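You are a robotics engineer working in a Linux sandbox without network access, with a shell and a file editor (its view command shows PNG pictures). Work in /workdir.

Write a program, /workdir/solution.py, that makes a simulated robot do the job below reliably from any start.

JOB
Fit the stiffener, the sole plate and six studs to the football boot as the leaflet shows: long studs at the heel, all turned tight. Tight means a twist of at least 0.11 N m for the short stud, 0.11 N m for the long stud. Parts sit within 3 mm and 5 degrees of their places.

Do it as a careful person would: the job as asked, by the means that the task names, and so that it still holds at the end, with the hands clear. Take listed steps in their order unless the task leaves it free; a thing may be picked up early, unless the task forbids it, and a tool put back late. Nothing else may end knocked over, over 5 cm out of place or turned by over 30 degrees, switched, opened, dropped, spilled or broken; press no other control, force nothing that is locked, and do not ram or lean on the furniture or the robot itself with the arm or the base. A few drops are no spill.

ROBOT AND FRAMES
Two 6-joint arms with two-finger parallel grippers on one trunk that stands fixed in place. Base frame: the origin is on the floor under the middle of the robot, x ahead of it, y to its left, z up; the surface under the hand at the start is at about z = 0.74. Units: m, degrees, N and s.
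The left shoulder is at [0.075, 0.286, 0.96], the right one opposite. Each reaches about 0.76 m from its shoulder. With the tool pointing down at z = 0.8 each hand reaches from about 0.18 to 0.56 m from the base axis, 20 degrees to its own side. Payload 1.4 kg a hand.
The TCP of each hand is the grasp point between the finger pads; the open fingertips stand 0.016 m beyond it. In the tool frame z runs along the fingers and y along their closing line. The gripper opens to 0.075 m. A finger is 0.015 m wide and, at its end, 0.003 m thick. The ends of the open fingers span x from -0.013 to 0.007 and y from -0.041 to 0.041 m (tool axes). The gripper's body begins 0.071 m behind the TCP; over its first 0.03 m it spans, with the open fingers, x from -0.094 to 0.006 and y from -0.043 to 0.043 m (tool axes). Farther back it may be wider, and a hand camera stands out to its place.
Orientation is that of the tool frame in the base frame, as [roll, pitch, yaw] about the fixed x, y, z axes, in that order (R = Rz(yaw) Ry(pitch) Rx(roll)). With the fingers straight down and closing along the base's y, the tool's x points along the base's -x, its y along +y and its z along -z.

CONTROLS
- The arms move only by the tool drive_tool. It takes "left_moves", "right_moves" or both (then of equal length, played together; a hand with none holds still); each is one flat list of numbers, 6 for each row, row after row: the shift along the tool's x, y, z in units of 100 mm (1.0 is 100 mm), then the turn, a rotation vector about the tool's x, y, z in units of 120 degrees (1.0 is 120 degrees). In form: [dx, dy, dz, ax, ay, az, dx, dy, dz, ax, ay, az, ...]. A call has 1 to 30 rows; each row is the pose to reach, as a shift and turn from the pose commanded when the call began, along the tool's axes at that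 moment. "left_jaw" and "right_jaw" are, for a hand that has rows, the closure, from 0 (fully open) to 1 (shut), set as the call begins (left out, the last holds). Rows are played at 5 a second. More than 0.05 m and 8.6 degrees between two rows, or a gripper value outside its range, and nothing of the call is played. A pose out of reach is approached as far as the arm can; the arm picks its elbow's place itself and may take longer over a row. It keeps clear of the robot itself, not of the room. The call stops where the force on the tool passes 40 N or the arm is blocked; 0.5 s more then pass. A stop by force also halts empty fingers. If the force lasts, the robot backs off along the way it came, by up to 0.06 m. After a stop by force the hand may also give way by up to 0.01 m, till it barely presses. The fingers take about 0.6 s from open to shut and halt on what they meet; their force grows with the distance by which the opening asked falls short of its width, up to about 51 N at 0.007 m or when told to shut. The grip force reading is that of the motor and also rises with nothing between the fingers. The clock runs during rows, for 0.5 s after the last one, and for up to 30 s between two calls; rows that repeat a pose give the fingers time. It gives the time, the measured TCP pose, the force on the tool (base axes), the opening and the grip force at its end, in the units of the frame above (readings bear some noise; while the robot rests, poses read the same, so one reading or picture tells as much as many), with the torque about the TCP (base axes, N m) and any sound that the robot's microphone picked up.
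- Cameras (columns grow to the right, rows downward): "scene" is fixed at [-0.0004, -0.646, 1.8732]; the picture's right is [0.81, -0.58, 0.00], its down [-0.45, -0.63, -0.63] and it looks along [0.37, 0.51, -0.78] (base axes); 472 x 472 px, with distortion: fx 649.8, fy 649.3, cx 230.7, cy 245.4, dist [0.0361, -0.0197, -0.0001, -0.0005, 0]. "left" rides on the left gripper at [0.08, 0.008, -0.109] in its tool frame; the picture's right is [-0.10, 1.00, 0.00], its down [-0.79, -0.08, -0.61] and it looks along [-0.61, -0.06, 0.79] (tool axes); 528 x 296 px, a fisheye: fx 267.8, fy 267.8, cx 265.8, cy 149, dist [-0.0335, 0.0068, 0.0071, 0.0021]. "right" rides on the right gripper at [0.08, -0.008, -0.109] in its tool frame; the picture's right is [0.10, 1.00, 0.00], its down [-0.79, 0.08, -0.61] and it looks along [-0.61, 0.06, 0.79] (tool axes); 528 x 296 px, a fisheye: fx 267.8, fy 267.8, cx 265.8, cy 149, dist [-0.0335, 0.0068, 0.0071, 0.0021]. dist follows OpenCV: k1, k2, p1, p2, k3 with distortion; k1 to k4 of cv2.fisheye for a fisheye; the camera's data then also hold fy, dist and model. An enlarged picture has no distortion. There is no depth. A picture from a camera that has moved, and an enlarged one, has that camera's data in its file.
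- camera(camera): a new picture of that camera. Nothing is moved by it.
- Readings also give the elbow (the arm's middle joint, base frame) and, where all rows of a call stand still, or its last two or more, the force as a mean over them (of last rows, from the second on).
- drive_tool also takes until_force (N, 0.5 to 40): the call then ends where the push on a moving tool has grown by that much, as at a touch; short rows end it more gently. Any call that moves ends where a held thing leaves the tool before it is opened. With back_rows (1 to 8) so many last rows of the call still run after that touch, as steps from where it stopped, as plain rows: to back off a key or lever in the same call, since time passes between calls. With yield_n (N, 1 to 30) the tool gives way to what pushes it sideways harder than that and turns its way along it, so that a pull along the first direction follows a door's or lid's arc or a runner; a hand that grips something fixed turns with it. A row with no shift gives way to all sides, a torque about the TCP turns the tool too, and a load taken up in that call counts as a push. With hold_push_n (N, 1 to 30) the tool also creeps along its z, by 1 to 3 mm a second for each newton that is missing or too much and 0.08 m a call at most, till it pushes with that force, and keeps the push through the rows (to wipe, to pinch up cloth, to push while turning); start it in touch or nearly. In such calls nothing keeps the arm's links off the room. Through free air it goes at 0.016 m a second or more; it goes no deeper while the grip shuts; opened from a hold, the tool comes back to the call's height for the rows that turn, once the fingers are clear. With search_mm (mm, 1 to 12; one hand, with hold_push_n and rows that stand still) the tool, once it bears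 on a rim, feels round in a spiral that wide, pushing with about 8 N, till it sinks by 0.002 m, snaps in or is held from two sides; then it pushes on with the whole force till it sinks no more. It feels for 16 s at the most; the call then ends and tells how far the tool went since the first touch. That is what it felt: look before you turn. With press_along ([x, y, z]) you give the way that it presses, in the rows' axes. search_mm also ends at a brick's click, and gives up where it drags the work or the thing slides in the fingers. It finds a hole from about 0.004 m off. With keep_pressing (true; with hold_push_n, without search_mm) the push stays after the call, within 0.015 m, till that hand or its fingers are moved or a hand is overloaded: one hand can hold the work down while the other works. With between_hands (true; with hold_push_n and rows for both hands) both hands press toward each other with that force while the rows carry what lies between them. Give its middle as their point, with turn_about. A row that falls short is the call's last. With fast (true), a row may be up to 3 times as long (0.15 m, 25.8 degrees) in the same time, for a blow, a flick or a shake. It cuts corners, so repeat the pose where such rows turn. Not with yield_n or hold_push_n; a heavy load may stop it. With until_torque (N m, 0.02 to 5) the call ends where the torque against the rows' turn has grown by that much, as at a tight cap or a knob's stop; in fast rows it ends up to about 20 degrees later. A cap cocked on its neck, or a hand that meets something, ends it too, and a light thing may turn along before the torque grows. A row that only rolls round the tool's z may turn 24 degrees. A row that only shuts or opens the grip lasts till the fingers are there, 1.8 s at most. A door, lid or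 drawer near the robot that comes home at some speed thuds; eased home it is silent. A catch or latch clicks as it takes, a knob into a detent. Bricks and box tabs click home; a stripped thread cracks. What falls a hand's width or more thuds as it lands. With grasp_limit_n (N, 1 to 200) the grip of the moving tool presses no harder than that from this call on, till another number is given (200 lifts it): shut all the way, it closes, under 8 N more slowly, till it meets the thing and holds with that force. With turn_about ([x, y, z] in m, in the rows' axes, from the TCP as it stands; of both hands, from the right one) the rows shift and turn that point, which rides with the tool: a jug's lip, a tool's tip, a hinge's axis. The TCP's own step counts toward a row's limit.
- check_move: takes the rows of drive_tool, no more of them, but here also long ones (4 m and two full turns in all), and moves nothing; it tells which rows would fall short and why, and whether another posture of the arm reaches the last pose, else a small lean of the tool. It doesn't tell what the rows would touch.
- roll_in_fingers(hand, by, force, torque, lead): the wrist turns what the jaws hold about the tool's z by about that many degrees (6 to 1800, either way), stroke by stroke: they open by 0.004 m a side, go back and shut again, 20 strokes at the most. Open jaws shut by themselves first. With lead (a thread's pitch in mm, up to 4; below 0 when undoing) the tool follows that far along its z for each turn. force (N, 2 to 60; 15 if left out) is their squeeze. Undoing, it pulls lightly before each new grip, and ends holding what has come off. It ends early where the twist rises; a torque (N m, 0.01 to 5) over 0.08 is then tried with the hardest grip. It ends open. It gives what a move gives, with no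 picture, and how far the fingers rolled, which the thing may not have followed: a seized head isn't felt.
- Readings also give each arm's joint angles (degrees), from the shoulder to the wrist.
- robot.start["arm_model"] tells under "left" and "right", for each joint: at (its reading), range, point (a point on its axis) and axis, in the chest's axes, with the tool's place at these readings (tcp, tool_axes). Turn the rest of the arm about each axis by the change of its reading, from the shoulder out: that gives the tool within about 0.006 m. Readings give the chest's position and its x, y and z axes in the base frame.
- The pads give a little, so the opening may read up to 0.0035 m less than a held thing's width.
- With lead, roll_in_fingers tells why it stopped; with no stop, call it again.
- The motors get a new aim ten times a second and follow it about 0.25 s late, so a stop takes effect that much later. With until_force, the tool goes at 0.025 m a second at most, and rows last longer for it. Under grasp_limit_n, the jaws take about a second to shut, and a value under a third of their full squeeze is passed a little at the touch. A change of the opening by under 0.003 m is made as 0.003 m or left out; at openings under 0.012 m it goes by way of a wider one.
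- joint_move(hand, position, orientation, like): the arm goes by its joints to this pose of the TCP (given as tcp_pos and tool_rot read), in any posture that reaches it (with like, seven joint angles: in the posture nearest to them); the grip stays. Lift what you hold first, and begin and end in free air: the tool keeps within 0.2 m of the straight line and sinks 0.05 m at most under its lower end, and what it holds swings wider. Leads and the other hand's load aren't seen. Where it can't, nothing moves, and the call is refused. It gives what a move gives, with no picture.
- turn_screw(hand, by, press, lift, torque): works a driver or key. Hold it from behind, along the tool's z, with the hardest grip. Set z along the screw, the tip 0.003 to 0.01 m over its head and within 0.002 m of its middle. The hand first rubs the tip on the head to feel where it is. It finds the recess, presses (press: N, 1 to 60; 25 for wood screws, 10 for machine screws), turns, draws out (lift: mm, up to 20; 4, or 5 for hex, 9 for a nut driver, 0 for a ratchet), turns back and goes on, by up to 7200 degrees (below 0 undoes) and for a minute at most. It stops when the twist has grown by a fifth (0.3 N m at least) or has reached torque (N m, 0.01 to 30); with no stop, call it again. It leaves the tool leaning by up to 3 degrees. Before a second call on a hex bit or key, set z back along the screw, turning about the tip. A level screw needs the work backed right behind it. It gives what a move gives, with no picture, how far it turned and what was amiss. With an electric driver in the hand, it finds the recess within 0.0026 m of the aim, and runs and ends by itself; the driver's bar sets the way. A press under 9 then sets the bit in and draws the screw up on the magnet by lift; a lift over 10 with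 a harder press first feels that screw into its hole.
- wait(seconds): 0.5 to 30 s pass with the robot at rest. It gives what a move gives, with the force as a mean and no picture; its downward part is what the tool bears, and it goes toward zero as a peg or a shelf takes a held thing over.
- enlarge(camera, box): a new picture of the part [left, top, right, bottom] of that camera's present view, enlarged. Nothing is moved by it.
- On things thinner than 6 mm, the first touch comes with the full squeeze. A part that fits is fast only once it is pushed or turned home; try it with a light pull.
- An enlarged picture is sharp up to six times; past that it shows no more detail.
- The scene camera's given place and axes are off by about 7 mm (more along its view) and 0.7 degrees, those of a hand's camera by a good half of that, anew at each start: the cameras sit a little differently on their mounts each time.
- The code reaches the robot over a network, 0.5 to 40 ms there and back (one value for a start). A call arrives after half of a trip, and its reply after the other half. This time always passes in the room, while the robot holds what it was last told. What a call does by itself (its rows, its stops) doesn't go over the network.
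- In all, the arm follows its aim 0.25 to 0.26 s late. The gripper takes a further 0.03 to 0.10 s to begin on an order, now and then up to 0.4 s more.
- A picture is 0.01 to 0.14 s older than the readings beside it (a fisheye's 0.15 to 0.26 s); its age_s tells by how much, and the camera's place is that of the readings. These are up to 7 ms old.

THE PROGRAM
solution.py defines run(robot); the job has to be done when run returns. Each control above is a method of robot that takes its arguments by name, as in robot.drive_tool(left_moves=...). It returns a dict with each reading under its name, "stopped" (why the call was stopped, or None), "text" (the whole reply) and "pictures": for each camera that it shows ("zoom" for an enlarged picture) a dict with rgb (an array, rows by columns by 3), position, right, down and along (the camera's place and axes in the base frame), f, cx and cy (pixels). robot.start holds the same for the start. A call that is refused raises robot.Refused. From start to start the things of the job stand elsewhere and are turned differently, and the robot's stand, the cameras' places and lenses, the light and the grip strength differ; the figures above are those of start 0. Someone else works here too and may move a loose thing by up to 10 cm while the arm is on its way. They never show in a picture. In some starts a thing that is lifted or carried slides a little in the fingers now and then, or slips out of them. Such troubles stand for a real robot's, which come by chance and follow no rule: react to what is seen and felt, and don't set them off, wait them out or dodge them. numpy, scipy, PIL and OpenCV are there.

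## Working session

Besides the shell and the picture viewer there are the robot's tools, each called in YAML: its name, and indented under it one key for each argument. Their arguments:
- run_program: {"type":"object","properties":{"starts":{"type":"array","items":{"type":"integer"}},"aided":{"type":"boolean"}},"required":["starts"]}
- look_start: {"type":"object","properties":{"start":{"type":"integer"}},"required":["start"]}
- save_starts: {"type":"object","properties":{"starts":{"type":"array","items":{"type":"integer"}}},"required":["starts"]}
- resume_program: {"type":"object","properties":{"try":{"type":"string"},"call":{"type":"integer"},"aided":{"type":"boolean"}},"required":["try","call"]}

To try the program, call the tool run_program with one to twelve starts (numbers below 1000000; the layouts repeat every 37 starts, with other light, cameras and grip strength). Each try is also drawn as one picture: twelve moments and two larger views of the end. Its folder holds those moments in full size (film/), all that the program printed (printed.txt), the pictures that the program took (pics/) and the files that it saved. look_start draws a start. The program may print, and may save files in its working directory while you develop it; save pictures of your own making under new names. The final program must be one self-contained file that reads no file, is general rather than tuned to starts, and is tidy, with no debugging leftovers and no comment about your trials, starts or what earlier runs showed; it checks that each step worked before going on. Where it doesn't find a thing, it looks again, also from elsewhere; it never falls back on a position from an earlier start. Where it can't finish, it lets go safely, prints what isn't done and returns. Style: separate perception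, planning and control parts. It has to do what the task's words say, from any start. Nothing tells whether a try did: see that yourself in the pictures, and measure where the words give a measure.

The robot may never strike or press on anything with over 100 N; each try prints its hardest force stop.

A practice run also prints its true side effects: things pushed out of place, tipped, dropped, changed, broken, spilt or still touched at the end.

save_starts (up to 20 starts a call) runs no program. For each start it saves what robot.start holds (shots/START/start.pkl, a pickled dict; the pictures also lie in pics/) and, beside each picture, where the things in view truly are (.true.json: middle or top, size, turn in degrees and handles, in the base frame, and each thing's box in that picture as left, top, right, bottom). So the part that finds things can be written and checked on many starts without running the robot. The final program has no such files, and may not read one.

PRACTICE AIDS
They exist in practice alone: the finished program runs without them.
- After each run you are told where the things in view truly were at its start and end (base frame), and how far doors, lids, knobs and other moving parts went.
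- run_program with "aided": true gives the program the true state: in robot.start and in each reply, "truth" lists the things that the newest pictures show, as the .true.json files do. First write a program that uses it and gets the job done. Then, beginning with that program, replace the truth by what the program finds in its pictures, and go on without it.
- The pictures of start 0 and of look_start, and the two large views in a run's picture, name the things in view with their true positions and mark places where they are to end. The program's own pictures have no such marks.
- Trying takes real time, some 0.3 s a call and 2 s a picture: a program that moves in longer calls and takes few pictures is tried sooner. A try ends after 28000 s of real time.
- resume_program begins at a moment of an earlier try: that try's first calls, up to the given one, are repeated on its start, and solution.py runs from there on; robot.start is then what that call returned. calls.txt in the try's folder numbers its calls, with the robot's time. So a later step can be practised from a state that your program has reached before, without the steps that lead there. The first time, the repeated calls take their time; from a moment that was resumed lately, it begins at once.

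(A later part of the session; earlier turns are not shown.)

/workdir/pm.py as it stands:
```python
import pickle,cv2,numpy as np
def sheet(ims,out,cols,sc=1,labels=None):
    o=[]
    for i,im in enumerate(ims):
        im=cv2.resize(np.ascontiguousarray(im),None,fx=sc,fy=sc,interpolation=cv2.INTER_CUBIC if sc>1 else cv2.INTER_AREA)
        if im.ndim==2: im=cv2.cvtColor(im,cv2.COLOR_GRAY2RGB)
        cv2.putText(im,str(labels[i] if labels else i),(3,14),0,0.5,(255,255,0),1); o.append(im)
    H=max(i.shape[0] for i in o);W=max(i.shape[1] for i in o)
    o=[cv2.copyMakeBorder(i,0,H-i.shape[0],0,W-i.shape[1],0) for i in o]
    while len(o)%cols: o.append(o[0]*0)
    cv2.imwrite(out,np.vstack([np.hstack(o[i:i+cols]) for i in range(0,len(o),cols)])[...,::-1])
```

```bash
cd /workdir && cat exp6.py exp8.py; echo ------; sed -n '/^def run/,$p' runs/024_start1/solution.py | cut -c1-400 | grep -v '^STATE'; echo -----; sed -n '/^def run/,$p' runs/026_start1/solution.py | grep -v '^STATE'| cut -c1-400; echo ----; cat runs/024_start1/printed.txt | cut -c1-250; cat runs/026_start1/printed.txt | cut -c1-250
```

```text
def run(robot):
    robot = Counted(robot); job = Job(robot)
    job.park(job.right)
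    job.calibrate(job.left); job.calibrate(job.right)
    checkpoint('cal', robot, job)
    job.fit_stiffener(); log(tr('stiff'))
    checkpoint('stiff', robot, job)
    job.fit_plate(); log(tr('plate'))
    checkpoint('plate', robot, job)

def run(robot):
    robot = Counted(robot); job = restore(robot); a, l = job.right, job.left
    job.survey_block()
    held = job.take_stud(False, 40); log(fmt(held), tr('short'))
    views = [a.close_up([carry(a.tool @ held, [0, 0, .004])], 14 * MM)]
    s = a.locate(views, stud_model(False, thread=True), a.tool @ held, (1, 1, 1, 2, 2, 5)); note(a, views, 'held', stud_model(False), s)
    log(offset(a.tool @ held, s.pose))
    seat = shift(*HOLES[0], PLATE_TOP)
    hover = corner_pose(carry(a.boot @ seat, [0, 0, .010]), 30, 40)
    tools = [corner_pose(carry(a.boot @ seat, [0, 0, z]), h, 40) for h in (-30, 0, 30, 70) for z in (0, .05)]
    job.watch_boot(l, seat[:3, 3], -60, 27, tools)
    log('watcher', l.camera[:3, 3], heading_of(l.tool), pitch_of(l.tool))
    boot = job.sight_boot(l, plate_model)
    a.travel(backed_off('right', hover, .02))
    a.move(hover, pace=.3)
    for arm in (a, l):
        b = job.sight_boot(arm, plate_model, job.other_hand(arm) + studs_at([(arm.boot @ inverse(a.boot) @ a.tool @ held, False)]))
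        guess = b.pose @ inverse(a.boot) @ a.tool @ held
        views = [arm.close_up([carry(guess, [0, 0, -.002])], 16 * MM)]
        s = arm.locate(views, stud_model(False, thread=True), guess, (2, 2, 2, 2, 2, 3), 3, 0, job.other_hand(arm)); note(arm, views, 'held', together(stud_model(False), placed(plate_model, inverse(s.pose) @ b.pose)), s)
        log(offset(seat, inverse(b.pose) @ s.pose), offset(seat, inverse(b.pose) @ guess))
    job.held = held
    checkpoint('hover', robot, job)
------
def run(robot):
    robot = Counted(robot); job = restore(robot); a, l = job.right, job.left; job.fitted = []
    for arm in (a, l): arm.kick[1][0] = arm.kick[-1][0] = .42
    hole = 0; seat = stud_seat(hole); held = job.held
    guess = lambda: inverse(a.boot) @ a.tool @ held
    def look(tag):
        where = fused([job.sight_stud(arm, hole, guess()) for arm in (a, l)])
        log(tag, offset(seat, where), 'model', offset(seat, guess()), 'lag', a.aim - a.q, 'gap', a.gap)
        return where
    tip = np.array([0, 0, -THREAD_LENGTH])
    for k in range(6):
        where = look('hover')
        miss = carry(seat, [0, 0, -.0007]) - carry(where, tip)
        goal = backed_off('right', shift(*(a.boot[:3, :3] @ miss)) @ a.tool, .004)
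        if not a.correction(goal, carry(held, tip), .35, 1.5, 3).any(): break
        a.settle(goal, carry(held, tip), .25, 1.0, 3)
    checkpoint('aligned', robot, job)
    a.lower(-miss[2] + .003); look('lowered')
    a.press(3); look('3N')
    a.press(6); look('6N')
    log(tr('short'))
    checkpoint('pressed', robot, job)
-----
def run(robot):
    robot = Counted(robot); job = restore(robot); a, l = job.right, job.left
    hole = 0; seat = stud_seat(hole); z = .0028
    def look(tag):
        s = job.sight_stud(l, hole, seat @ shift(z=z), 1, (.2, .2, 1, .3, .3, 30))
        log(tag, fmt(inverse(seat) @ s.pose)); return (inverse(seat) @ s.pose)[2, 3]
    def state(tag):
        log(tag, 'corner', (corner_of(a.tool) - carry(a.boot @ seat, [0, 0, z])) * 1e3, 'hd %.1f' % heading_of(a.tool), 'lag', a.aim - a.q - a.rest, 'gap', a.gap, a.reply['right_grip_force'], 'M', a.reply['right_moment'], [x for x in tr('short') if x[0][2] > .8], [s for s in a.reply['text'].split('\n') if 'sound' in s or 'hear' in s or 'crack' in s])
    H0, H1 = 70, -30; now = -30; fix = np.zeros(3)
    for k in range(14):
        place = carry(a.boot @ seat, [0, 0, z + .004])
        a.swing(corner_pose(place + fix, 0, 40), place + fix, np.linspace(now, H0, 11)[1:], wait=2, gap=.03)
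        state('back')
        fix = fix + .7 * (place - corner_of(a.tool))
        a.swing(corner_pose(place, 0, 40), place, np.linspace(H0, H1, 11)[1:], wait=6, gap=0, grasp_limit_n=12); now = H1
        state('turned')
        z = look('z')
        if z < .0008 and k < 13: checkpoint('k%d' % k, robot, job)
----
    0  298   o001 r stud [570.14 -79.07 875.89] yaw 151.2 tilt 1.1 0.83 35
    0  298       plate 0.92 167 (-2.5 -0.8 10.1 | 0.7 -0.6 -119.0)
    0  299   o002 l stud [557.66 -86.21 877.01] yaw 150.1 tilt 0.9 1.00 30
    0  299       plate 0.93 131 (-0.5 -0.0 9.3 | 0.9 1.0 -120.2)
    0  299 hover (-2.5 -0.8 10.2 | 0.9 0.6 -119.4) model (-2.2 0.1 9.3 | 0.0 0.0 -120.2) lag [-0.4   0.93  0.45  0.54  0.21 -0.32] gap 0.0132
  323  306   o003 r stud [574.08 -79.19 872.31] yaw 150.2 tilt 1.0 0.57 20
  323  306       plate 0.89 154 (-1.4 3.6 6.7 | 0.7 -0.5 -120.2)
  323  307   o004 l stud [559.52 -90.85 874.39] yaw 150.7 tilt 1.2 1.00 28
  323  307       plate 0.91 126 (4.3 1.8 6.6 | 1.2 0.1 -119.6)
  323  307 hover (0.6 0.6 8.0 | 1.1 0.0 -119.9) model (0.2 1.2 6.5 | -0.0 -0.2 -120.3) lag [-0.33 -0.18 -0.1  -0.11  0.27 -0.35] gap 0.0132
  345  318   o005 r stud [574.72 -77.95 872.2 ] yaw 150.4 tilt 0.8 0.50 18
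  345  318       plate 0.90 154 (-2.1 4.3 6.5 | 0.7 -0.4 -120.0)
  345  319   o006 l stud [559.24 -89.73 874.79] yaw 150.5 tilt 1.1 1.00 28
  345  319       plate 0.91 127 (3.1 1.5 7.0 | 1.1 0.2 -119.8)
  345  319 hover (0.4 0.6 8.1 | 1.1 0.1 -120.0) model (-0.6 1.2 6.7 | -0.1 -0.1 -120.2) lag [-0.34 -0.21 -0.06 -0.09 -0.09 -0.29] gap 0.0132
  350  322   o007 r stud [574.65 -77.12 872.52] yaw 150.5 tilt 0.7 0.50 18
  350  322       plate 0.90 155 (-2.9 4.3 6.8 | 0.7 -0.2 -119.9)
  350  323   o008 l stud [559.3  -88.77 875.06] yaw 150.8 tilt 1.0 1.00 28
  350  323       plate 0.92 127 (2.2 1.6 7.3 | 1.1 0.3 -119.5)
  350  323 hover (-0.4 0.7 8.3 | 1.0 0.3 -119.7) model (-1.5 1.3 7.0 | -0.1 0.0 -120.1) lag [-0.31 -0.24 -0.01 -0.11 -0.12 -0.33] gap 0.0132
CHECKPOINT aligned 323
  352  325   o009 r stud [573.7  -77.54 867.15] yaw 150.0 tilt 0.4 0.65 24
  352  325       plate 0.88 146 (-2.2 3.4 1.4 | 0.3 1.0 -120.5)
  352  326   o010 l stud [558.2  -88.9  869.98] yaw 150.2 tilt 1.4 1.00 28
  352  326       plate 0.92 123 (2.3 0.6 2.2 | 1.4 -0.1 -120.2)
  352  326 lowered (0.2 -0.2 3.0 | 0.6 0.3 -120.7) model (-1.0 0.4 2.1 | -0.2 -0.7 -120.2) lag [-0.19  1.22 -0.03 -0.17 -0.14 -0.43] gap 0.0132
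  354  328   o011 r stud [573.44 -77.54 867.24] yaw 149.9 tilt 0.4 0.65 24
  354  328       plate 0.90 148 (-2.1 3.3 1.5 | 0.0 1.0 -120.5)
  354  329   o012 l stud [558.26 -89.07 869.9 ] yaw 150.1 tilt 1.3 1.00 28
  354  329       plate 0.92 123 (2.5 0.6 2.1 | 1.3 -0.1 -120.3)
  354  329 3N (0.2 -0.2 3.0 | 0.5 0.3 -120.7) model (-1.2 0.3 2.1 | -0.4 -0.6 -120.4) lag [-0.15  2.01  0.6   1.91 -0.15  0.01] gap 0.0132
  356  331   o013 r stud [573.55 -77.77 867.29] yaw 149.5 tilt 0.4 0.65 24
  356  331       plate 0.90 147 (-2.2 3.3 1.5 | -0.0 1.0 -121.0)
  356  332   o014 l stud [558.38 -89.19 869.77] yaw 149.8 tilt 1.2 1.00 28
  356  332       plate 0.91 123 (2.6 0.7 2.1 | 1.1 -0.1 -120.6)
  356  332 6N (0.2 -0.2 3.0 | 0.3 0.3 -121.1) model (-0.9 0.4 2.2 | -0.6 -0.6 -120.5) lag [-0.1   3.07  1.48  3.74 -0.2   0.13] gap 0.0132
  356  332 []
CHECKPOINT pressed 332
  379  359 back corner [-0.92  1.1   7.05] hd 69.9 lag [-0.47  1.81 -1.42  1.32  1.17 -0.71] gap 0.0304 0.2 M [-0.05, -0.08, -0.09] [([0.557, -0.088, 0.878], -153.0, 0)] []
  386  360 turned corner [ 1.79 -0.96  6.49] hd -30.1 lag [ 0.4   1.23 -0.57  0.98 -0.8   0.64] gap 0.0137 9.5 M [0.03, 0.03, 0.11] [([0.557, -0.088, 0.878], 117.0, 0)] []
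  386  361   o001 l stud [557.34 -86.65 870.4 ] yaw -93.5 tilt 0.5 0.71 37
  386  361       plate 0.94 127 (-0.1 0.3 2.7 | 0.1 -0.1 -3.8)
  386  361 z [-0.06  0.28  2.74] yaw -3.8 tilt 0.1
  392  362 back corner [ 0.89 -0.27  4.53] hd 69.8 lag [-0.33  1.26 -0.49  0.7   0.99 -0.72] gap 0.0296 0.1 M [-0.04, -0.08, -0.05] [([0.557, -0.088, 0.878], 117.0, 0)] []
  399  363 turned corner [ 1.46 -0.59  4.41] hd -29.9 lag [ 0.44  1.29 -1.08  1.46 -1.1   0.84] gap 0.0147 13.0 M [0.0, 0.07, 0.11] [([0.557, -0.088, 0.878], 15.0, 0)] []
  399  364   o002 l stud [557.32 -86.06 870.31] yaw -72.5 tilt 0.5 0.67 31
  399  364       plate 0.94 124 (-0.4 0.8 2.6 | 0.0 -0.0 17.4)
  399  364 z [-0.36  0.76  2.61] yaw 17.4 tilt 0.0
  404  365 back corner [-0.68  0.26  3.09] hd 69.7 lag [-0.44  1.75 -1.64  1.62  1.2  -0.88] gap 0.0296 0.0 M [-0.05, -0.07, -0.06] [([0.557, -0.088, 0.878], 14.0, 0)] []
  412  366 turned corner [ 1.05 -0.64  3.41] hd -29.8 lag [ 0.36  0.97 -0.68  1.11 -0.9   0.95] gap 0.0153 14.5 M [-0.04, -0.02, 0.12] [([0.557, -0.088, 0.878], -84.0, 0)] []
  412  367   o003 l stud [557.14 -86.21 870.05] yaw -90.3 tilt 0.6 0.78 35
  412  367       plate 0.95 125 (-0.2 0.6 2.4 | -0.0 -0.1 -0.5)
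  412  367 z [-0.19  0.59  2.38] yaw -0.5 tilt 0.1
  417  368 back corner [ 0.14 -0.46  4.96] hd 69.9 lag [-0.31  1.61 -1.13  1.12  0.9  -0.62] gap 0.0302 0.1 M [-0.04, -0.05, -0.05] [([0.557, -0.088, 0.878], -84.0, 0)] []
  425  369 turned corner [ 0.27 -0.36  4.91] hd -29.6 lag [ 0.41  1.14 -0.56  0.79 -1.3   1.04] gap 0.0134 10.5 M [0.01, 0.01, 0.07] [([0.557, -0.088, 0.878], -180.0, 0)] []
  425  370   o004 l stud [557.14 -86.13 869.83] yaw -91.2 tilt 0.5 0.76 37
  425  370       plate 0.95 126 (-0.2 0.6 2.2 | 0.0 -0.1 -1.4)
  425  370 z [-0.18  0.57  2.19] yaw -1.4 tilt 0.1
  430  371 back corner [-0.52  0.22  4.31] hd 70.0 lag [-0.42  1.67 -1.17  1.03  1.1  -0.58] gap 0.0304 0.1 M [-0.02, -0.04, -0.08] [([0.557, -0.088, 0.878], 180.0, 0)] []
  438  372 turned corner [ 2.03 -1.07  4.88] hd -29.9 lag [ 0.49  1.23 -0.89  1.38 -1.07  0.86] gap 0.0147 12.3 M [0.03, 0.07, 0.06] [([0.557, -0.088, 0.877], 76.0, 0)] []
  438  373   o005 l stud [556.99 -85.95 869.73] yaw -73.4 tilt 0.5 0.75 39
  438  373       plate 0.94 124 (-0.2 0.5 2.1 | 0.0 -0.1 16.3)
  438  373 z [-0.18  0.46  2.1 ] yaw 16.3 tilt 0.1
  443  374 back corner [ 0.68 -0.35  4.25] hd 69.8 lag [-0.36  1.76 -1.38  1.38  1.12 -0.7 ] gap 0.0296 0.0 M [-0.04, -0.06, -0.07] [([0.557, -0.088, 0.877], 76.0, 0)] []
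  450  375 turned corner [ 1.1  -0.49  4.08] hd -30.0 lag [ 0.33  1.11 -0.85  1.2  -0.8   0.65] gap 0.0153 14.7 M [0.06, 0.09, 0.09] [([0.557, -0.088, 0.877], -23.0, 0)] []
  450  376   o006 l stud [556.99 -85.89 869.5 ] yaw -89.5 tilt 0.6 0.76 35
  450  376       plate 0.94 124 (-0.1 0.5 1.9 | -0.0 -0.1 0.2)
  450  376 z [-0.15  0.48  1.87] yaw 0.2 tilt 0.1
  456  377 back corner [1.03 0.06 4.83] hd 69.8 lag [-0.34  1.68 -1.11  1.33  1.08 -0.77] gap 0.0302 0.1 M [-0.06, -0.07, -0.06] [([0.557, -0.088, 0.877], -23.0, 0)] []
  463  378 turned corner [ 0.83 -0.49  3.99] hd -29.8 lag [ 0.43  1.06 -0.65  0.98 -1.19  0.84] gap 0.0134 12.2 M [0.03, 0.07, 0.07] [([0.557, -0.088, 0.877], -120.0, 0)] []
  463  379   o007 l stud [557.01 -85.85 869.24] yaw -90.6 tilt 0.6 0.73 36
  463  379       plate 0.95 125 (-0.2 0.5 1.6 | -0.0 -0.1 -1.0)
  463  379 z [-0.15  0.49  1.63] yaw -1.0 tilt 0.1
  469  380 back corner [ 0.26 -0.06  3.8 ] hd 69.8 lag [-0.33  1.35 -0.54  0.8   1.07 -0.75] gap 0.0304 0.0 M [-0.03, -0.06, -0.1] [([0.557, -0.088, 0.877], -120.0, 0)] []
  476  381 turned corner [ 0.85 -0.25  3.31] hd -29.9 lag [ 0.38  1.06 -0.83  1.19 -1.08  0.75] gap 0.0151 12.3 M [0.05, 0.04, 0.1] [([0.557, -0.088, 0.877], 139.0, 0)] []
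  476  382   o008 l stud [557.   -85.88 869.  ] yaw -73.0 tilt 0.6 0.77 34
  476  382       plate 0.95 125 (-0.2 0.5 1.4 | -0.1 -0.1 16.6)
  476  382 z [-0.18  0.51  1.4 ] yaw 16.6 tilt 0.1
  482  383 back corner [-0.41  0.86  2.79] hd 69.9 lag [-0.42  1.29 -0.66  0.93  1.06 -0.74] gap 0.03 0.0 M [-0.02, -0.07, -0.07] [([0.557, -0.088, 0.877], 139.0, 0)] []
  489  384 turned corner [ 1.06 -0.38  2.72] hd -30.0 lag [ 0.41  0.96 -0.76  1.16 -1.1   0.64] gap 0.0151 13.0 M [0.03, 0.03, 0.1] [([0.557, -0.088, 0.876], 40.0, 0)] []
  489  385   o009 l stud [556.96 -85.9  868.77] yaw -92.0 tilt 0.6 0.77 33
  489  385       plate 0.95 124 (-0.2 0.5 1.2 | -0.1 -0.1 -2.3)
  489  385 z [-0.16  0.49  1.19] yaw -2.3 tilt 0.1
  495  386 back corner [-0.72 -0.22  4.59] hd 69.8 lag [-0.3   1.51 -0.91  0.99  0.8  -0.91] gap 0.03 0.0 M [0.0, -0.07, -0.09] [([0.557, -0.088, 0.876], 40.0, 0)] []
  502  387 turned corner [ 0.26 -0.13  3.93] hd -29.9 lag [ 0.35  0.95 -0.44  0.69 -1.09  0.65] gap 0.0134 12.3 M [0.02, 0.05, 0.1] [([0.557, -0.088, 0.876], -60.0, 0)] []
  502  388   o010 l stud [556.97 -85.85 868.56] yaw -91.2 tilt 0.6 0.74 35
  502  388       plate 0.95 124 (-0.2 0.5 1.0 | -0.0 -0.1 -1.5)
  502  388 z [-0.16  0.5   1.01] yaw -1.5 tilt 0.1
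  508  389 back corner [-0.79  0.32  4.15] hd 70.0 lag [-0.33  1.46 -0.81  0.78  0.69 -0.71] gap 0.0304 0.1 M [-0.05, -0.04, -0.06] [([0.557, -0.088, 0.876], -60.0, 0)] []
  515  390 turned corner [ 0.89 -0.46  3.52] hd -29.6 lag [ 0.51  1.31 -1.19  1.49 -1.51  1.04] gap 0.0151 12.7 M [0.01, 0.08, 0.12] [([0.557, -0.088, 0.876], -160.0, 0)] []
  515  391   o011 l stud [556.93 -85.84 868.34] yaw -73.0 tilt 0.6 0.78 36
  515  391       plate 0.95 124 (-0.2 0.5 0.8 | -0.1 -0.1 16.7)
  515  391 z [-0.18  0.47  0.81] yaw 16.7 tilt 0.1
  521  392 back corner [0.44 0.36 3.77] hd 69.9 lag [-0.46  1.41 -0.72  0.86  1.11 -0.75] gap 0.03 0.1 M [-0.03, -0.03, -0.1] [([0.557, -0.088, 0.876], -161.0, 0)] []
  528  393 turned corner [ 1.65 -0.68  3.83] hd -30.0 lag [ 0.4   0.77 -0.22  0.8  -0.89  0.73] gap 0.0151 15.2 M [-0.03, 0.04, 0.07] [([0.557, -0.088, 0.876], 100.0, 0)] []
  528  394   o012 l stud [556.91 -85.86 868.14] yaw -92.2 tilt 0.6 0.74 35
  528  394       plate 0.95 126 (-0.1 0.5 0.6 | -0.0 -0.1 -2.6)
  528  394 z [-0.14  0.47  0.58] yaw -2.6 tilt 0.1
CHECKPOINT k11 394
  534  395 back corner [-0.63 -0.02  3.81] hd 70.0 lag [-0.47  1.67 -1.23  1.13  1.11 -0.68] gap 0.03 0.1 M [-0.02, -0.04, -0.07] [([0.557, -0.088, 0.876], 100.0, 0)] []
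  541  396 turned corner [ 0.99 -0.46  3.8 ] hd -29.9 lag [ 0.4   1.18 -0.97  1.29 -1.07  0.75] gap 0.0134 12.2 M [0.01, 0.06, 0.12] [([0.557, -0.088, 0.876], 0.0, 0)] []
  541  397   o013 l stud [556.89 -85.82 867.99] yaw -88.8 tilt 0.6 0.77 36
  541  397       plate 0.95 125 (-0.1 0.5 0.5 | -0.0 -0.1 0.9)
  541  397 z [-0.15  0.46  0.47] yaw 0.9 tilt 0.1
CHECKPOINT k12 397
  547  398 back corner [ 0.08 -0.74  4.35] hd 69.8 lag [-0.34  1.6  -1.04  0.97  0.93 -0.79] gap 0.0304 0.0 M [0.0, -0.07, -0.1] [([0.557, -0.088, 0.876], 0.0, 0)] []
  554  399 turned corner [ 0.84 -0.61  4.42] hd -29.7 lag [ 0.44  1.11 -0.66  0.99 -1.2   0.94] gap 0.0151 12.1 M [0.07, 0.06, 0.09] [([0.557, -0.088, 0.875], -100.0, 0)] []
  554  400   o014 l stud [556.88 -85.84 867.85] yaw -72.1 tilt 0.5 0.98 46
  554  400       plate 0.95 124 (-0.2 0.5 0.4 | -0.0 -0.1 17.6)
  554  400 z [-0.18  0.45  0.35] yaw 17.6 tilt 0.1
```

```bash
cd /workdir && cat runs/019_start1/printed.txt | cut -c1-220; cat runs/021_start1/printed.txt | cut -c1-220; cat runs/028_start1/printed.txt | cut -c1-260; cat ov.py lib.py
```

```text
    4    4 fingers 1.0
    8    8   o002 l spot boot [528.04   5.08 862.08] yaw -86.6 tilt 0.4 0.71 268
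   10   11   o004 l calibrate [527.87   2.3  863.43] yaw -86.4 tilt 0.6 0.72 257
   13   14   o006 l calibrate [530.75   1.07 863.77] yaw -86.9 tilt 1.3 0.69 201
   17   17   o008 l calibrate [524.14   4.31 863.92] yaw -89.1 tilt 0.6 0.76 296
   19   20   o010 l calibrate [526.52   3.03 864.  ] yaw -89.9 tilt 0.1 0.80 287
   22   23   o012 l calibrate [526.79   2.83 861.7 ] yaw -89.6 tilt 0.0 0.75 201
   25   26   o014 l calibrate [525.82   2.96 861.82] yaw -89.7 tilt 0.1 0.81 303
   27   29   o016 l calibrate [529.51   4.45 862.55] yaw -89.2 tilt 0.1 0.70 221
   30   32   o018 l calibrate [529.74   1.43 861.69] yaw -89.3 tilt 0.3 0.75 209
   32   35   o020 l calibrate [529.8    1.33 862.05] yaw -89.7 tilt 0.2 0.79 274
   35   38   o022 l calibrate [529.6    1.52 862.48] yaw -89.5 tilt 0.2 0.84 252
   35   38 calibration [ 0.46  0.31  0.01  0.16 -0.94  3.35  0.1   0.03  0.01  0.29  0.56  0.5   0.12  0.01  0.01  0.04  0.05  0.12  0.15  2.24  6.22  0.16  0.14  0.07  0.8   1.26 -0.59 -3.03] misfit 0.968 {1: array([0.3
   41   42 fingers 1.0
   44   46   o024 r spot boot [529.19 -17.34 848.11] yaw -89.1 tilt 3.6 0.67 240
   47   49   o026 r calibrate [529.52 -12.45 850.67] yaw -89.4 tilt 3.7 0.70 230
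   50   52   o028 r calibrate [531.15   0.33 863.64] yaw -89.5 tilt 1.7 0.95 400
   54   55   o030 r calibrate [537.71   5.68 860.63] yaw -87.8 tilt 0.4 0.75 207
   56   58   o032 r calibrate [541.03   4.47 863.05] yaw -88.9 tilt 0.3 0.82 211
   59   61   o034 r calibrate [542.54   7.67 862.15] yaw -89.5 tilt 0.5 0.86 343
   62   64   o036 r calibrate [542.67   7.02 860.69] yaw -89.5 tilt 0.3 0.93 344
   64   67   o038 r calibrate [542.81   6.96 861.85] yaw -89.6 tilt 0.2 0.82 266
   66   70   o040 r calibrate [542.52   8.01 861.37] yaw -89.7 tilt 0.2 0.91 326
   69   73   o042 r calibrate [542.64   8.55 861.67] yaw -89.5 tilt 0.2 0.85 251
   71   76   o044 r calibrate [542.63   8.16 861.6 ] yaw -89.6 tilt 0.0 0.88 308
   71   76 calibration [ -0.4    0.89  -1.36  -2.26   2.59   1.29   0.09   0.02   0.02   0.21   0.27   0.49   0.12   0.01   0.01   0.02   0.15   0.04   1.11  -2.86   0.7    0.62  -0.22  -0.27 -20.23  13.03  -2.02  -0.17]
CHECKPOINT cal 77
   85   86   o045 l spot stiffener [490.24 227.29 733.54] yaw 68.8 tilt 0.7 0.95 111
   91   88   o046 l stiffener [491.95 224.79 736.39] yaw 69.6 tilt 0.4 1.00 122
   98   94   o047 l stiffener [491.   222.99 736.38] yaw 69.3 tilt 0.8 1.00 126
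  102   98   o048 l stiffener [491.31 224.95 736.17] yaw 69.5 tilt 0.9 1.00 125
  105  101   o049 l stiffener [490.96 224.51 736.15] yaw 69.4 tilt 1.0 1.00 126
  107  102 gap 0.0111
  109  104   o050 l stiffener [489.3  223.88 771.69] yaw 80.3 tilt 0.5 1.00 99
  115  108   o052 r boot [542.52   7.96 861.2 ] yaw -89.6 tilt 0.1 0.89 251
  121  110   o053 l stiffener [533.56  33.63 893.16] yaw -89.6 tilt 3.3 1.00 98
  129  117   o054 r stiffener [541.72  38.92 863.87] yaw -90.2 tilt 0.6 0.99 97
  129  119   o056 l boot [529.07   0.48 861.93] yaw -89.6 tilt 0.6 0.89 210
  129  120   o057 l stiffener [529.4   33.32 864.11] yaw -89.4 tilt 0.4 1.00 97
  129  120 lay ['(1.0 -0.6 4.7 | 0.0 -0.5 -0.6)', '(-0.8 0.6 4.5 | 0.7 0.4 0.1)'] (0.6 0.5 4.1 | 0.3 0.0 0.1)
  136  126   o058 r stiffener [541.88  39.43 867.53] yaw -90.3 tilt 0.7 0.94 92
  136  128   o060 l boot [528.98  -0.13 861.96] yaw -89.8 tilt 0.6 0.92 236
  136  129   o061 l stiffener [529.74  32.61 867.28] yaw -89.7 tilt 0.8 1.00 97
  136  129 lay ['(0.5 -0.4 8.4 | 0.4 -0.5 -0.6)', '(-0.7 0.9 7.6 | 0.9 0.3 0.1)'] (-0.0 0.9 7.5 | 0.7 0.0 0.1)
  143  135   o062 r stiffener [542.19  38.13 866.07] yaw -90.4 tilt 0.9 0.94 92
  143  137   o064 l boot [529.52   0.39 861.88] yaw -89.7 tilt 0.5 0.91 233
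  143  138   o065 l stiffener [530.09  31.73 866.2 ] yaw -89.7 tilt 0.9 1.00 97
  143  138 lay ['(1.8 -0.1 6.9 | 0.6 -0.5 -0.8)', '(0.7 0.7 6.6 | 1.0 0.2 -0.0)'] (1.5 0.7 6.4 | 0.8 -0.0 -0.1)
  149  143   o066 r stiffener [542.62  38.91 866.06] yaw -90.3 tilt 0.8 0.94 92
  149  145   o068 l boot [529.57   0.43 861.76] yaw -89.7 tilt 0.5 0.89 222
  149  146   o069 l stiffener [530.56  32.67 866.09] yaw -89.6 tilt 1.0 1.00 97
  149  146 lay ['(1.1 0.3 6.9 | 0.6 -0.5 -0.7)', '(-0.2 1.1 6.6 | 1.1 0.2 0.1)'] (0.7 1.1 6.4 | 0.7 -0.0 0.0)
  151  148   o070 r stiffener [542.49  39.61 859.67] yaw -88.9 tilt 1.3 0.98 96
  151  148 lowered (0.3 0.2 0.5 | -1.2 0.4 0.7)
  152  150   o071 r stiffener [542.34  39.58 859.77] yaw -88.8 tilt 1.5 0.98 97
  152  150 pressed (0.4 0.0 0.6 | -1.4 0.4 0.8)
  157  154   o072 r stiffener [543.29  39.9  858.9 ] yaw -88.8 tilt 1.7 0.98 114
  157  154 let go (0.1 1.0 -0.3 | -1.6 0.5 0.8)
  157  154 [([0.53, 0.032, 0.869], -90.0, 0)]
CHECKPOINT stiff 154
  162  158   o074 l spot sole plate [359.97 280.82 739.65] yaw -74.7 tilt 0.3 0.99 300
  165  161   o076 l sole plate [357.98 279.95 739.71] yaw -74.6 tilt 0.5 0.91 277
  169  165   o078 l sole plate [357.98 280.43 739.35] yaw -74.6 tilt 0.6 0.92 206
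  171  166 gap 0.0391
  173  169   o080 l sole plate [354.67 280.02 778.54] yaw -74.5 tilt 1.0 0.86 228
  177  173   o082 r boot [543.15   7.23 861.68] yaw -89.7 tilt 0.4 1.00 216
  183  176   o084 l sole plate [530.35   1.93 897.94] yaw -89.7 tilt 3.0 0.84 214
  192  184   o086 r sole plate [544.15   5.94 876.42] yaw -89.3 tilt 2.4 1.00 228
  192  184 lay ['(1.3 0.9 14.7 | 2.8 -0.2 0.4)'] (1.3 0.9 14.7 | 2.8 -0.2 0.4)
  199  191   o088 r sole plate [543.24   4.15 875.5 ] yaw -89.7 tilt 1.2 1.00 228
  199  191 lay ['(3.1 -0.0 13.8 | 1.1 -0.9 -0.0)'] (3.1 -0.0 13.8 | 1.1 -0.9 -0.0)
  206  198   o090 r sole plate [545.18   7.03 874.87] yaw -89.8 tilt 1.1 1.00 233
  206  198 lay ['(0.2 1.9 13.2 | 1.2 -0.6 -0.1)'] (0.2 1.9 13.2 | 1.2 -0.6 -0.1)
  212  205   o092 r sole plate [544.96   3.85 876.42] yaw -89.8 tilt 1.5 1.00 230
  212  205 lay ['(3.4 1.7 14.7 | 1.5 -0.9 -0.1)'] (3.4 1.7 14.7 | 1.5 -0.9 -0.1)
  219  212   o094 r sole plate [545.46   7.81 875.44] yaw -89.5 tilt 1.1 1.00 231
  219  212 lay ['(-0.5 2.2 13.8 | 1.1 -0.7 0.2)'] (-0.5 2.2 13.8 | 1.1 -0.7 0.2)
  226  219   o096 r sole plate [545.06   6.25 875.68] yaw -89.6 tilt 1.2 1.00 231
  226  219 lay ['(1.0 1.8 14.0 | 1.2 -0.8 0.1)'] (1.0 1.8 14.0 | 1.2 -0.8 0.1)
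  228  222   o098 r sole plate [543.28   7.26 864.06] yaw -89.6 tilt 0.3 1.00 226
  228  222 lowered (-0.0 0.1 2.4 | 0.1 0.0 0.1)
  230  225   o100 r sole plate [543.3    7.36 863.81] yaw -89.7 tilt 0.3 1.00 216
  230  225 pressed (-0.1 0.1 2.1 | 0.1 -0.0 0.0)
  234  230   o102 r sole plate [543.19   7.35 863.81] yaw -89.7 tilt 0.4 1.00 290
  234  230 let go (-0.1 0.0 2.1 | 0.0 0.0 0.0)
  234  230 [([0.531, 0.0, 0.871], -90.0, 0)]
CHECKPOINT plate 230
  250  244   o001 r spot stud block [ 542.61 -314.83  736.51] yaw 83.7 tilt 1.0 1.00 133
  250  245 stock {0: True, 1: False, 2: False, 3: True, 4: False, 5: False}
  254  247   o002 r stud block [ 543.82 -314.67  735.34] yaw 83.6 tilt 0.6 0.71 301
  254  248   o003 r hex [ 512.94 -361.49  753.67] yaw 113.6 tilt 0.6 0.00 0
  258  251   o004 r stud block [ 543.84 -314.89  734.89] yaw 83.6 tilt 0.6 0.87 336
  258  251 approach (-0.0 1.3 8.1 | 0.0 0.0 0.2) 39.7906
  271  262   o005 r stud block [ 544.22 -313.88  734.52] yaw 84.0 tilt 0.5 0.90 331
  271  262 approach (-0.7 -0.5 0.3 | 0.0 0.0 0.2) 39.6061
  274  265   o006 r stud block [ 543.81 -316.22  734.68] yaw 83.5 tilt 0.5 0.87 313
  274  265 approach (0.7 2.2 0.1 | 0.0 0.0 0.3) 39.8494
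  282  272   o007 r stud block [ 544.07 -315.08  734.38] yaw 83.8 tilt 0.5 0.89 330
  282  272 approach (-0.5 -1.0 0.4 | 0.0 0.0 -0.0) 39.619
  298  283 gap 0.0132
  300  284 [ 7.88  0.63 17.85] yaw 66.3 tilt 139.7 [([0.51, -0.268, 0.763], -97.0, 0), ([0.498, -0.368, 0.802], -96.0, 0), ([0.56, -0.274, 0.763], -97.0, 0), ([0.554, -0.323, 0.763], -97.0, 0)]
  300  285   o008 r held [ 512.8  -362.67  792.53] yaw 112.0 tilt 0.7 0.85 35
  300  285 (-0.4 0.8 0.4 | 0.0 0.3 -1.9)
  305  287 watcher [0.46 0.19 0.99] -69.9644 48.0199
  305  289   o010 l boot [530.13   0.99 862.32] yaw -89.6 tilt 0.5 0.94 301
  310  293   o012 r boot [543.51   6.32 860.55] yaw -89.8 tilt 0.4 0.85 293
  310  294   o013 r held [569.37 -79.31 876.12] yaw 150.8 tilt 0.6 0.91 40
  310  294 (-2.2 -1.6 10.3 | 0.6 0.1 -119.5) (-2.2 0.1 9.3 | 0.0 0.0 -120.2)
  310  296   o015 l boot [530.09   1.09 862.38] yaw -89.6 tilt 0.5 0.90 273
  310  297   o016 l held [557.77 -86.29 877.11] yaw 150.1 tilt 1.3 1.00 30
  310  297 (-0.4 0.0 9.3 | 1.4 1.0 -120.3) (-2.2 0.1 9.3 | 0.0 0.0 -120.2)
CHECKPOINT hover 297
  546  398 back c [-0.2   0.93  5.91] hd 69.8 lag [-0.3   1.62 -1.23  1.36  0.76 -0.91] gap 0.0304 0.2 M [-0.05, -0.08, -0.09] [(0.0, 0)] []
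  552  399 F12 c [ 1.95 -0.77  5.55] hd -29.8 lag [ 0.47  1.04 -0.35  0.92 -1.09  0.95] gap 0.0145 8.8 M [0.05, 0.05, 0.11] [(-103.0, 0)] []
  556  400 back c [-0.44 -0.1   4.23] hd 69.7 lag [-0.28  1.89 -1.81  1.8   0.79 -1.  ] gap 0.0294 0.1 M [-0.04, -0.08, -0.05] [(-103.0, 0)] []
  562  401 F12 c [ 0.91 -0.34  4.03] hd -29.8 lag [ 0.42  1.28 -1.1   1.39 -1.21  0.85] gap 0.0151 9.1 M [0.0, 0.02, 0.11] [(160.0, 0)] []
  567  402 back c [0.73 0.6  4.04] hd 70.9 lag [-0.3   1.43 -0.75  1.    0.67 -0.75] gap 0.0302 0.0 M [-0.06, -0.06, -0.05] [(160.0, 0)] []
  571  405 settled c [-0.26 -0.16  3.  ] hd 71.1 lag [-0.24  0.01  0.06 -0.13  0.3  -0.31] gap 0.0302 0.1 M [0.0, -0.03, -0.02] [(160.0, 0)] []
  574  406 F200 c [0.12 0.49 3.07] hd 50.8 lag [ 0.24 -1.24  1.08 -1.22 -1.09  1.29] gap 0.0132 56.0 M [-0.03, -0.3, 0.1] [(140.0, 0)] []
  576  407 F200 c [0.7  0.49 3.02] hd 30.2 lag [ 0.24 -1.12  0.78 -0.72 -0.86  0.71] gap 0.0132 56.0 M [-0.18, 0.27, 0.1] [(120.0, 0)] []
  577  408 F200 c [0.76 0.44 2.94] hd 26.3 lag [ 0.23 -1.    1.1  -0.62 -0.84  0.79] gap 0.0132 56.1 M [0.06, -0.11, 0.11] [(116.0, 0)] []
  578  409 F200 c [0.85 0.38 3.03] hd 22.2 lag [ 0.22 -0.98  0.98 -0.6  -0.76  0.76] gap 0.0132 55.7 M [0.01, 0.02, 0.08] [(112.0, 0)] []
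  579  410 F200 c [1.01 0.28 3.01] hd 18.2 lag [ 0.31 -0.23  0.05  1.08 -0.95  0.64] gap 0.0132 56.0 M [0.09, 0.04, 0.11] [(108.0, 0)] []
  580  411 F200 c [1.09 0.14 2.88] hd 14.3 lag [ 0.43  0.75 -1.17  1.66 -1.31  0.64] gap 0.0132 56.0 M [0.06, 0.08, 0.09] [(104.0, 0)] []
  581  412 F200 c [1.13 0.24 2.78] hd 10.0 lag [ 0.36  1.05 -0.91  1.38 -1.05  0.47] gap 0.0132 56.1 M [0.16, -0.15, 0.11] [(100.0, 0)] []
  582  413 F200 c [ 1.32 -0.03  2.76] hd 6.1 lag [ 0.38  1.18 -1.21  1.73 -1.05  0.56] gap 0.0132 55.9 M [0.01, 0.1, 0.14] [(96.0, 0)] []
  584  414 F200 c [ 1.33 -0.12  2.77] hd 2.5 lag [ 0.42  1.26 -1.35  1.88 -1.26  1.02] gap 0.0132 56.0 M [0.05, 0.06, 0.15] [(92.0, 0)] []
  585  415 F200 c [1.07 0.04 2.82] hd -1.5 lag [ 0.38  1.3  -1.4   1.87 -1.21  0.96] gap 0.0132 56.6 M [0.04, 0.0, 0.2] [(88.0, 0)] []
  586  416 F200 c [ 1.12 -0.13  2.69] hd -5.3 lag [ 0.43  1.18 -1.11  1.57 -1.37  1.19] gap 0.0132 56.0 M [0.15, -0.03, 0.29] [(85.0, 0)] []
  587  417 F200 c [ 1.01 -0.1   2.53] hd -9.0 lag [ 0.49  1.05 -0.79  1.23 -1.63  1.43] gap 0.0132 56.3 M [0.16, -0.11, 0.3] [(81.0, 0)] []
  588  418 F200 c [ 1.09 -0.14  2.49] hd -12.4 lag [ 0.54  1.37 -1.44  1.97 -1.91  2.1 ] gap 0.0132 56.2 M [0.11, -0.02, 0.36] [(78.0, 0)] []
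  589  419 F200 c [ 1.26 -0.35  2.65] hd -16.1 lag [ 0.57  1.48 -1.61  2.2  -2.    2.49] gap 0.0132 56.2 M [0.03, 0.14, 0.45] [(74.0, 0)] []
  590  420 F200 c [ 1.2  -0.47  2.63] hd -20.6 lag [ 0.55  1.21 -1.02  1.56 -1.8   2.04] gap 0.0132 56.4 M [0.24, -0.24, 0.52] [(70.0, 0)] []
  592  421 F200 c [ 1.   -0.55  2.31] hd -24.4 lag [ 0.56  0.95 -0.51  1.12 -1.84  2.32] gap 0.0132 55.8 M [0.1, 0.05, 0.45] [(66.0, 0)] []
  593  422 F200 c [ 1.05 -0.67  2.25] hd -27.8 lag [ 0.58  1.42 -1.47  2.08 -1.98  3.05] gap 0.0132 55.6 M [0.15, 0.12, 0.56] [(63.0, 0)] []
  594  423 F200 c [ 1.09 -0.66  2.41] hd -32.1 lag [ 0.53  1.27 -1.14  1.79 -1.73  2.81] gap 0.0132 56.4 M [0.08, 0.12, 0.51] [(59.0, 0)] []
  595  424 open c [ 0.75 -2.45  2.85] hd -34.0 lag [ 0.54  1.25 -1.04  1.11 -1.03  0.81] gap 0.0302 0.0 M [0.09, -0.01, 0.07] [(58.0, 0)] []
import sys,glob,cv2,os
from pm import sheet
d=sys.argv[1]; d=d if os.path.isdir(d) else sorted(glob.glob('runs/%s*'%d))[-1]
F=sorted(glob.glob(d+'/o*%s*.jpg'%(sys.argv[2] if len(sys.argv)>2 else '')))
if len(sys.argv)>3: F=eval('F[%s]'%sys.argv[3])
cols=int(sys.argv[4]) if len(sys.argv)>4 else 4
ims=[cv2.imread(f)[...,::-1] for f in F]
sheet(ims,'v/a.png',cols,min(1.5,2000/cols/max(i.shape[1] for i in ims)),[os.path.basename(f)[1:-4] for f in F]); print(len(F))
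import glob,pickle,io,base64
exec(''.join(open(f).read() for f in sorted(glob.glob('/workdir/src/[a-z]_*.py'))+['/workdir/dbg.py']))
def load_ck(path):
    class U(pickle.Unpickler):
        def persistent_load(self, p):
            return None if p in('robot','big') else globals()[p[2:]]
    return U(open(path,'rb')).load()[0]
def load_moves(path):
    out=[]
    with open(path,'rb') as f:
        while True:
            try: out.append(pickle.load(f))
            except EOFError: return out

def rundir(d): return d if os.path.isdir(d) else sorted(glob.glob('/workdir/runs/%s*'%d))[-1]
def load_notes(d):
    out=load_moves(rundir(d)+'/notes.pkl')
    for n in out:
        vs=[]
        for v in n['views']:
            w=View.__new__(View); w.__dict__.update(v); w.rgb=cv2.imdecode(v['rgb'],1).astype(np.float32); vs.append(w)
        n['views']=vs
        n['blockers']=[s.moved(inverse(n['camera'])@n['tool']) for s in gripper_solids(n['gap'])]
        n['local']=inverse(n['camera'])@n['frame']
    return out
def overlay(view,frame,model,blockers=(),sc=1):
    im=cv2.resize(view.rgb.astype(np.uint8),None,fx=sc,fy=sc,interpolation=cv2.INTER_CUBIC)
    for e in visible_edges(model,frame,blockers):
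        for p in view.project(frame,e)[1]: cv2.circle(im,tuple(int(round(((v+.5)*sc-.5)*16)) for v in p),14,(0,255,0),-1,cv2.LINE_AA,4)
    return im[::-1,::-1]
```

View /workdir/start0/pics/000_scene.png

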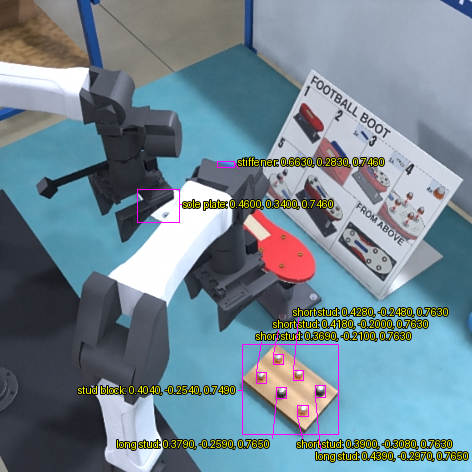

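```bash
cd /workdir && ls runs/026_start1 | head -30; python ov.py 024 stud "[-4:]" 2 2>&1 || python ov.py 024 stud "-4:" 2
```

```text
calls.txt
ck_k11.pkl
ck_k12.pkl
film
film.png
moves.pkl
notes.pkl
o001_stud.jpg
o002_stud.jpg
o003_stud.jpg
o004_stud.jpg
o005_stud.jpg
o006_stud.jpg
o007_stud.jpg
o008_stud.jpg
o009_stud.jpg
o010_stud.jpg
o011_stud.jpg
o012_stud.jpg
o013_stud.jpg
o014_stud.jpg
pics
printed.txt
solution.py
Traceback (most recent call last):
  File "/workdir/ov.py", line 5, in <module>
    if len(sys.argv)>3: F=eval('F[%s]'%sys.argv[3])
                          ~~~~^^^^^^^^^^^^^^^^^^^^^
  File "<string>", line 1
    F[[-4:]]
         ^
SyntaxError: invalid syntax
4
```

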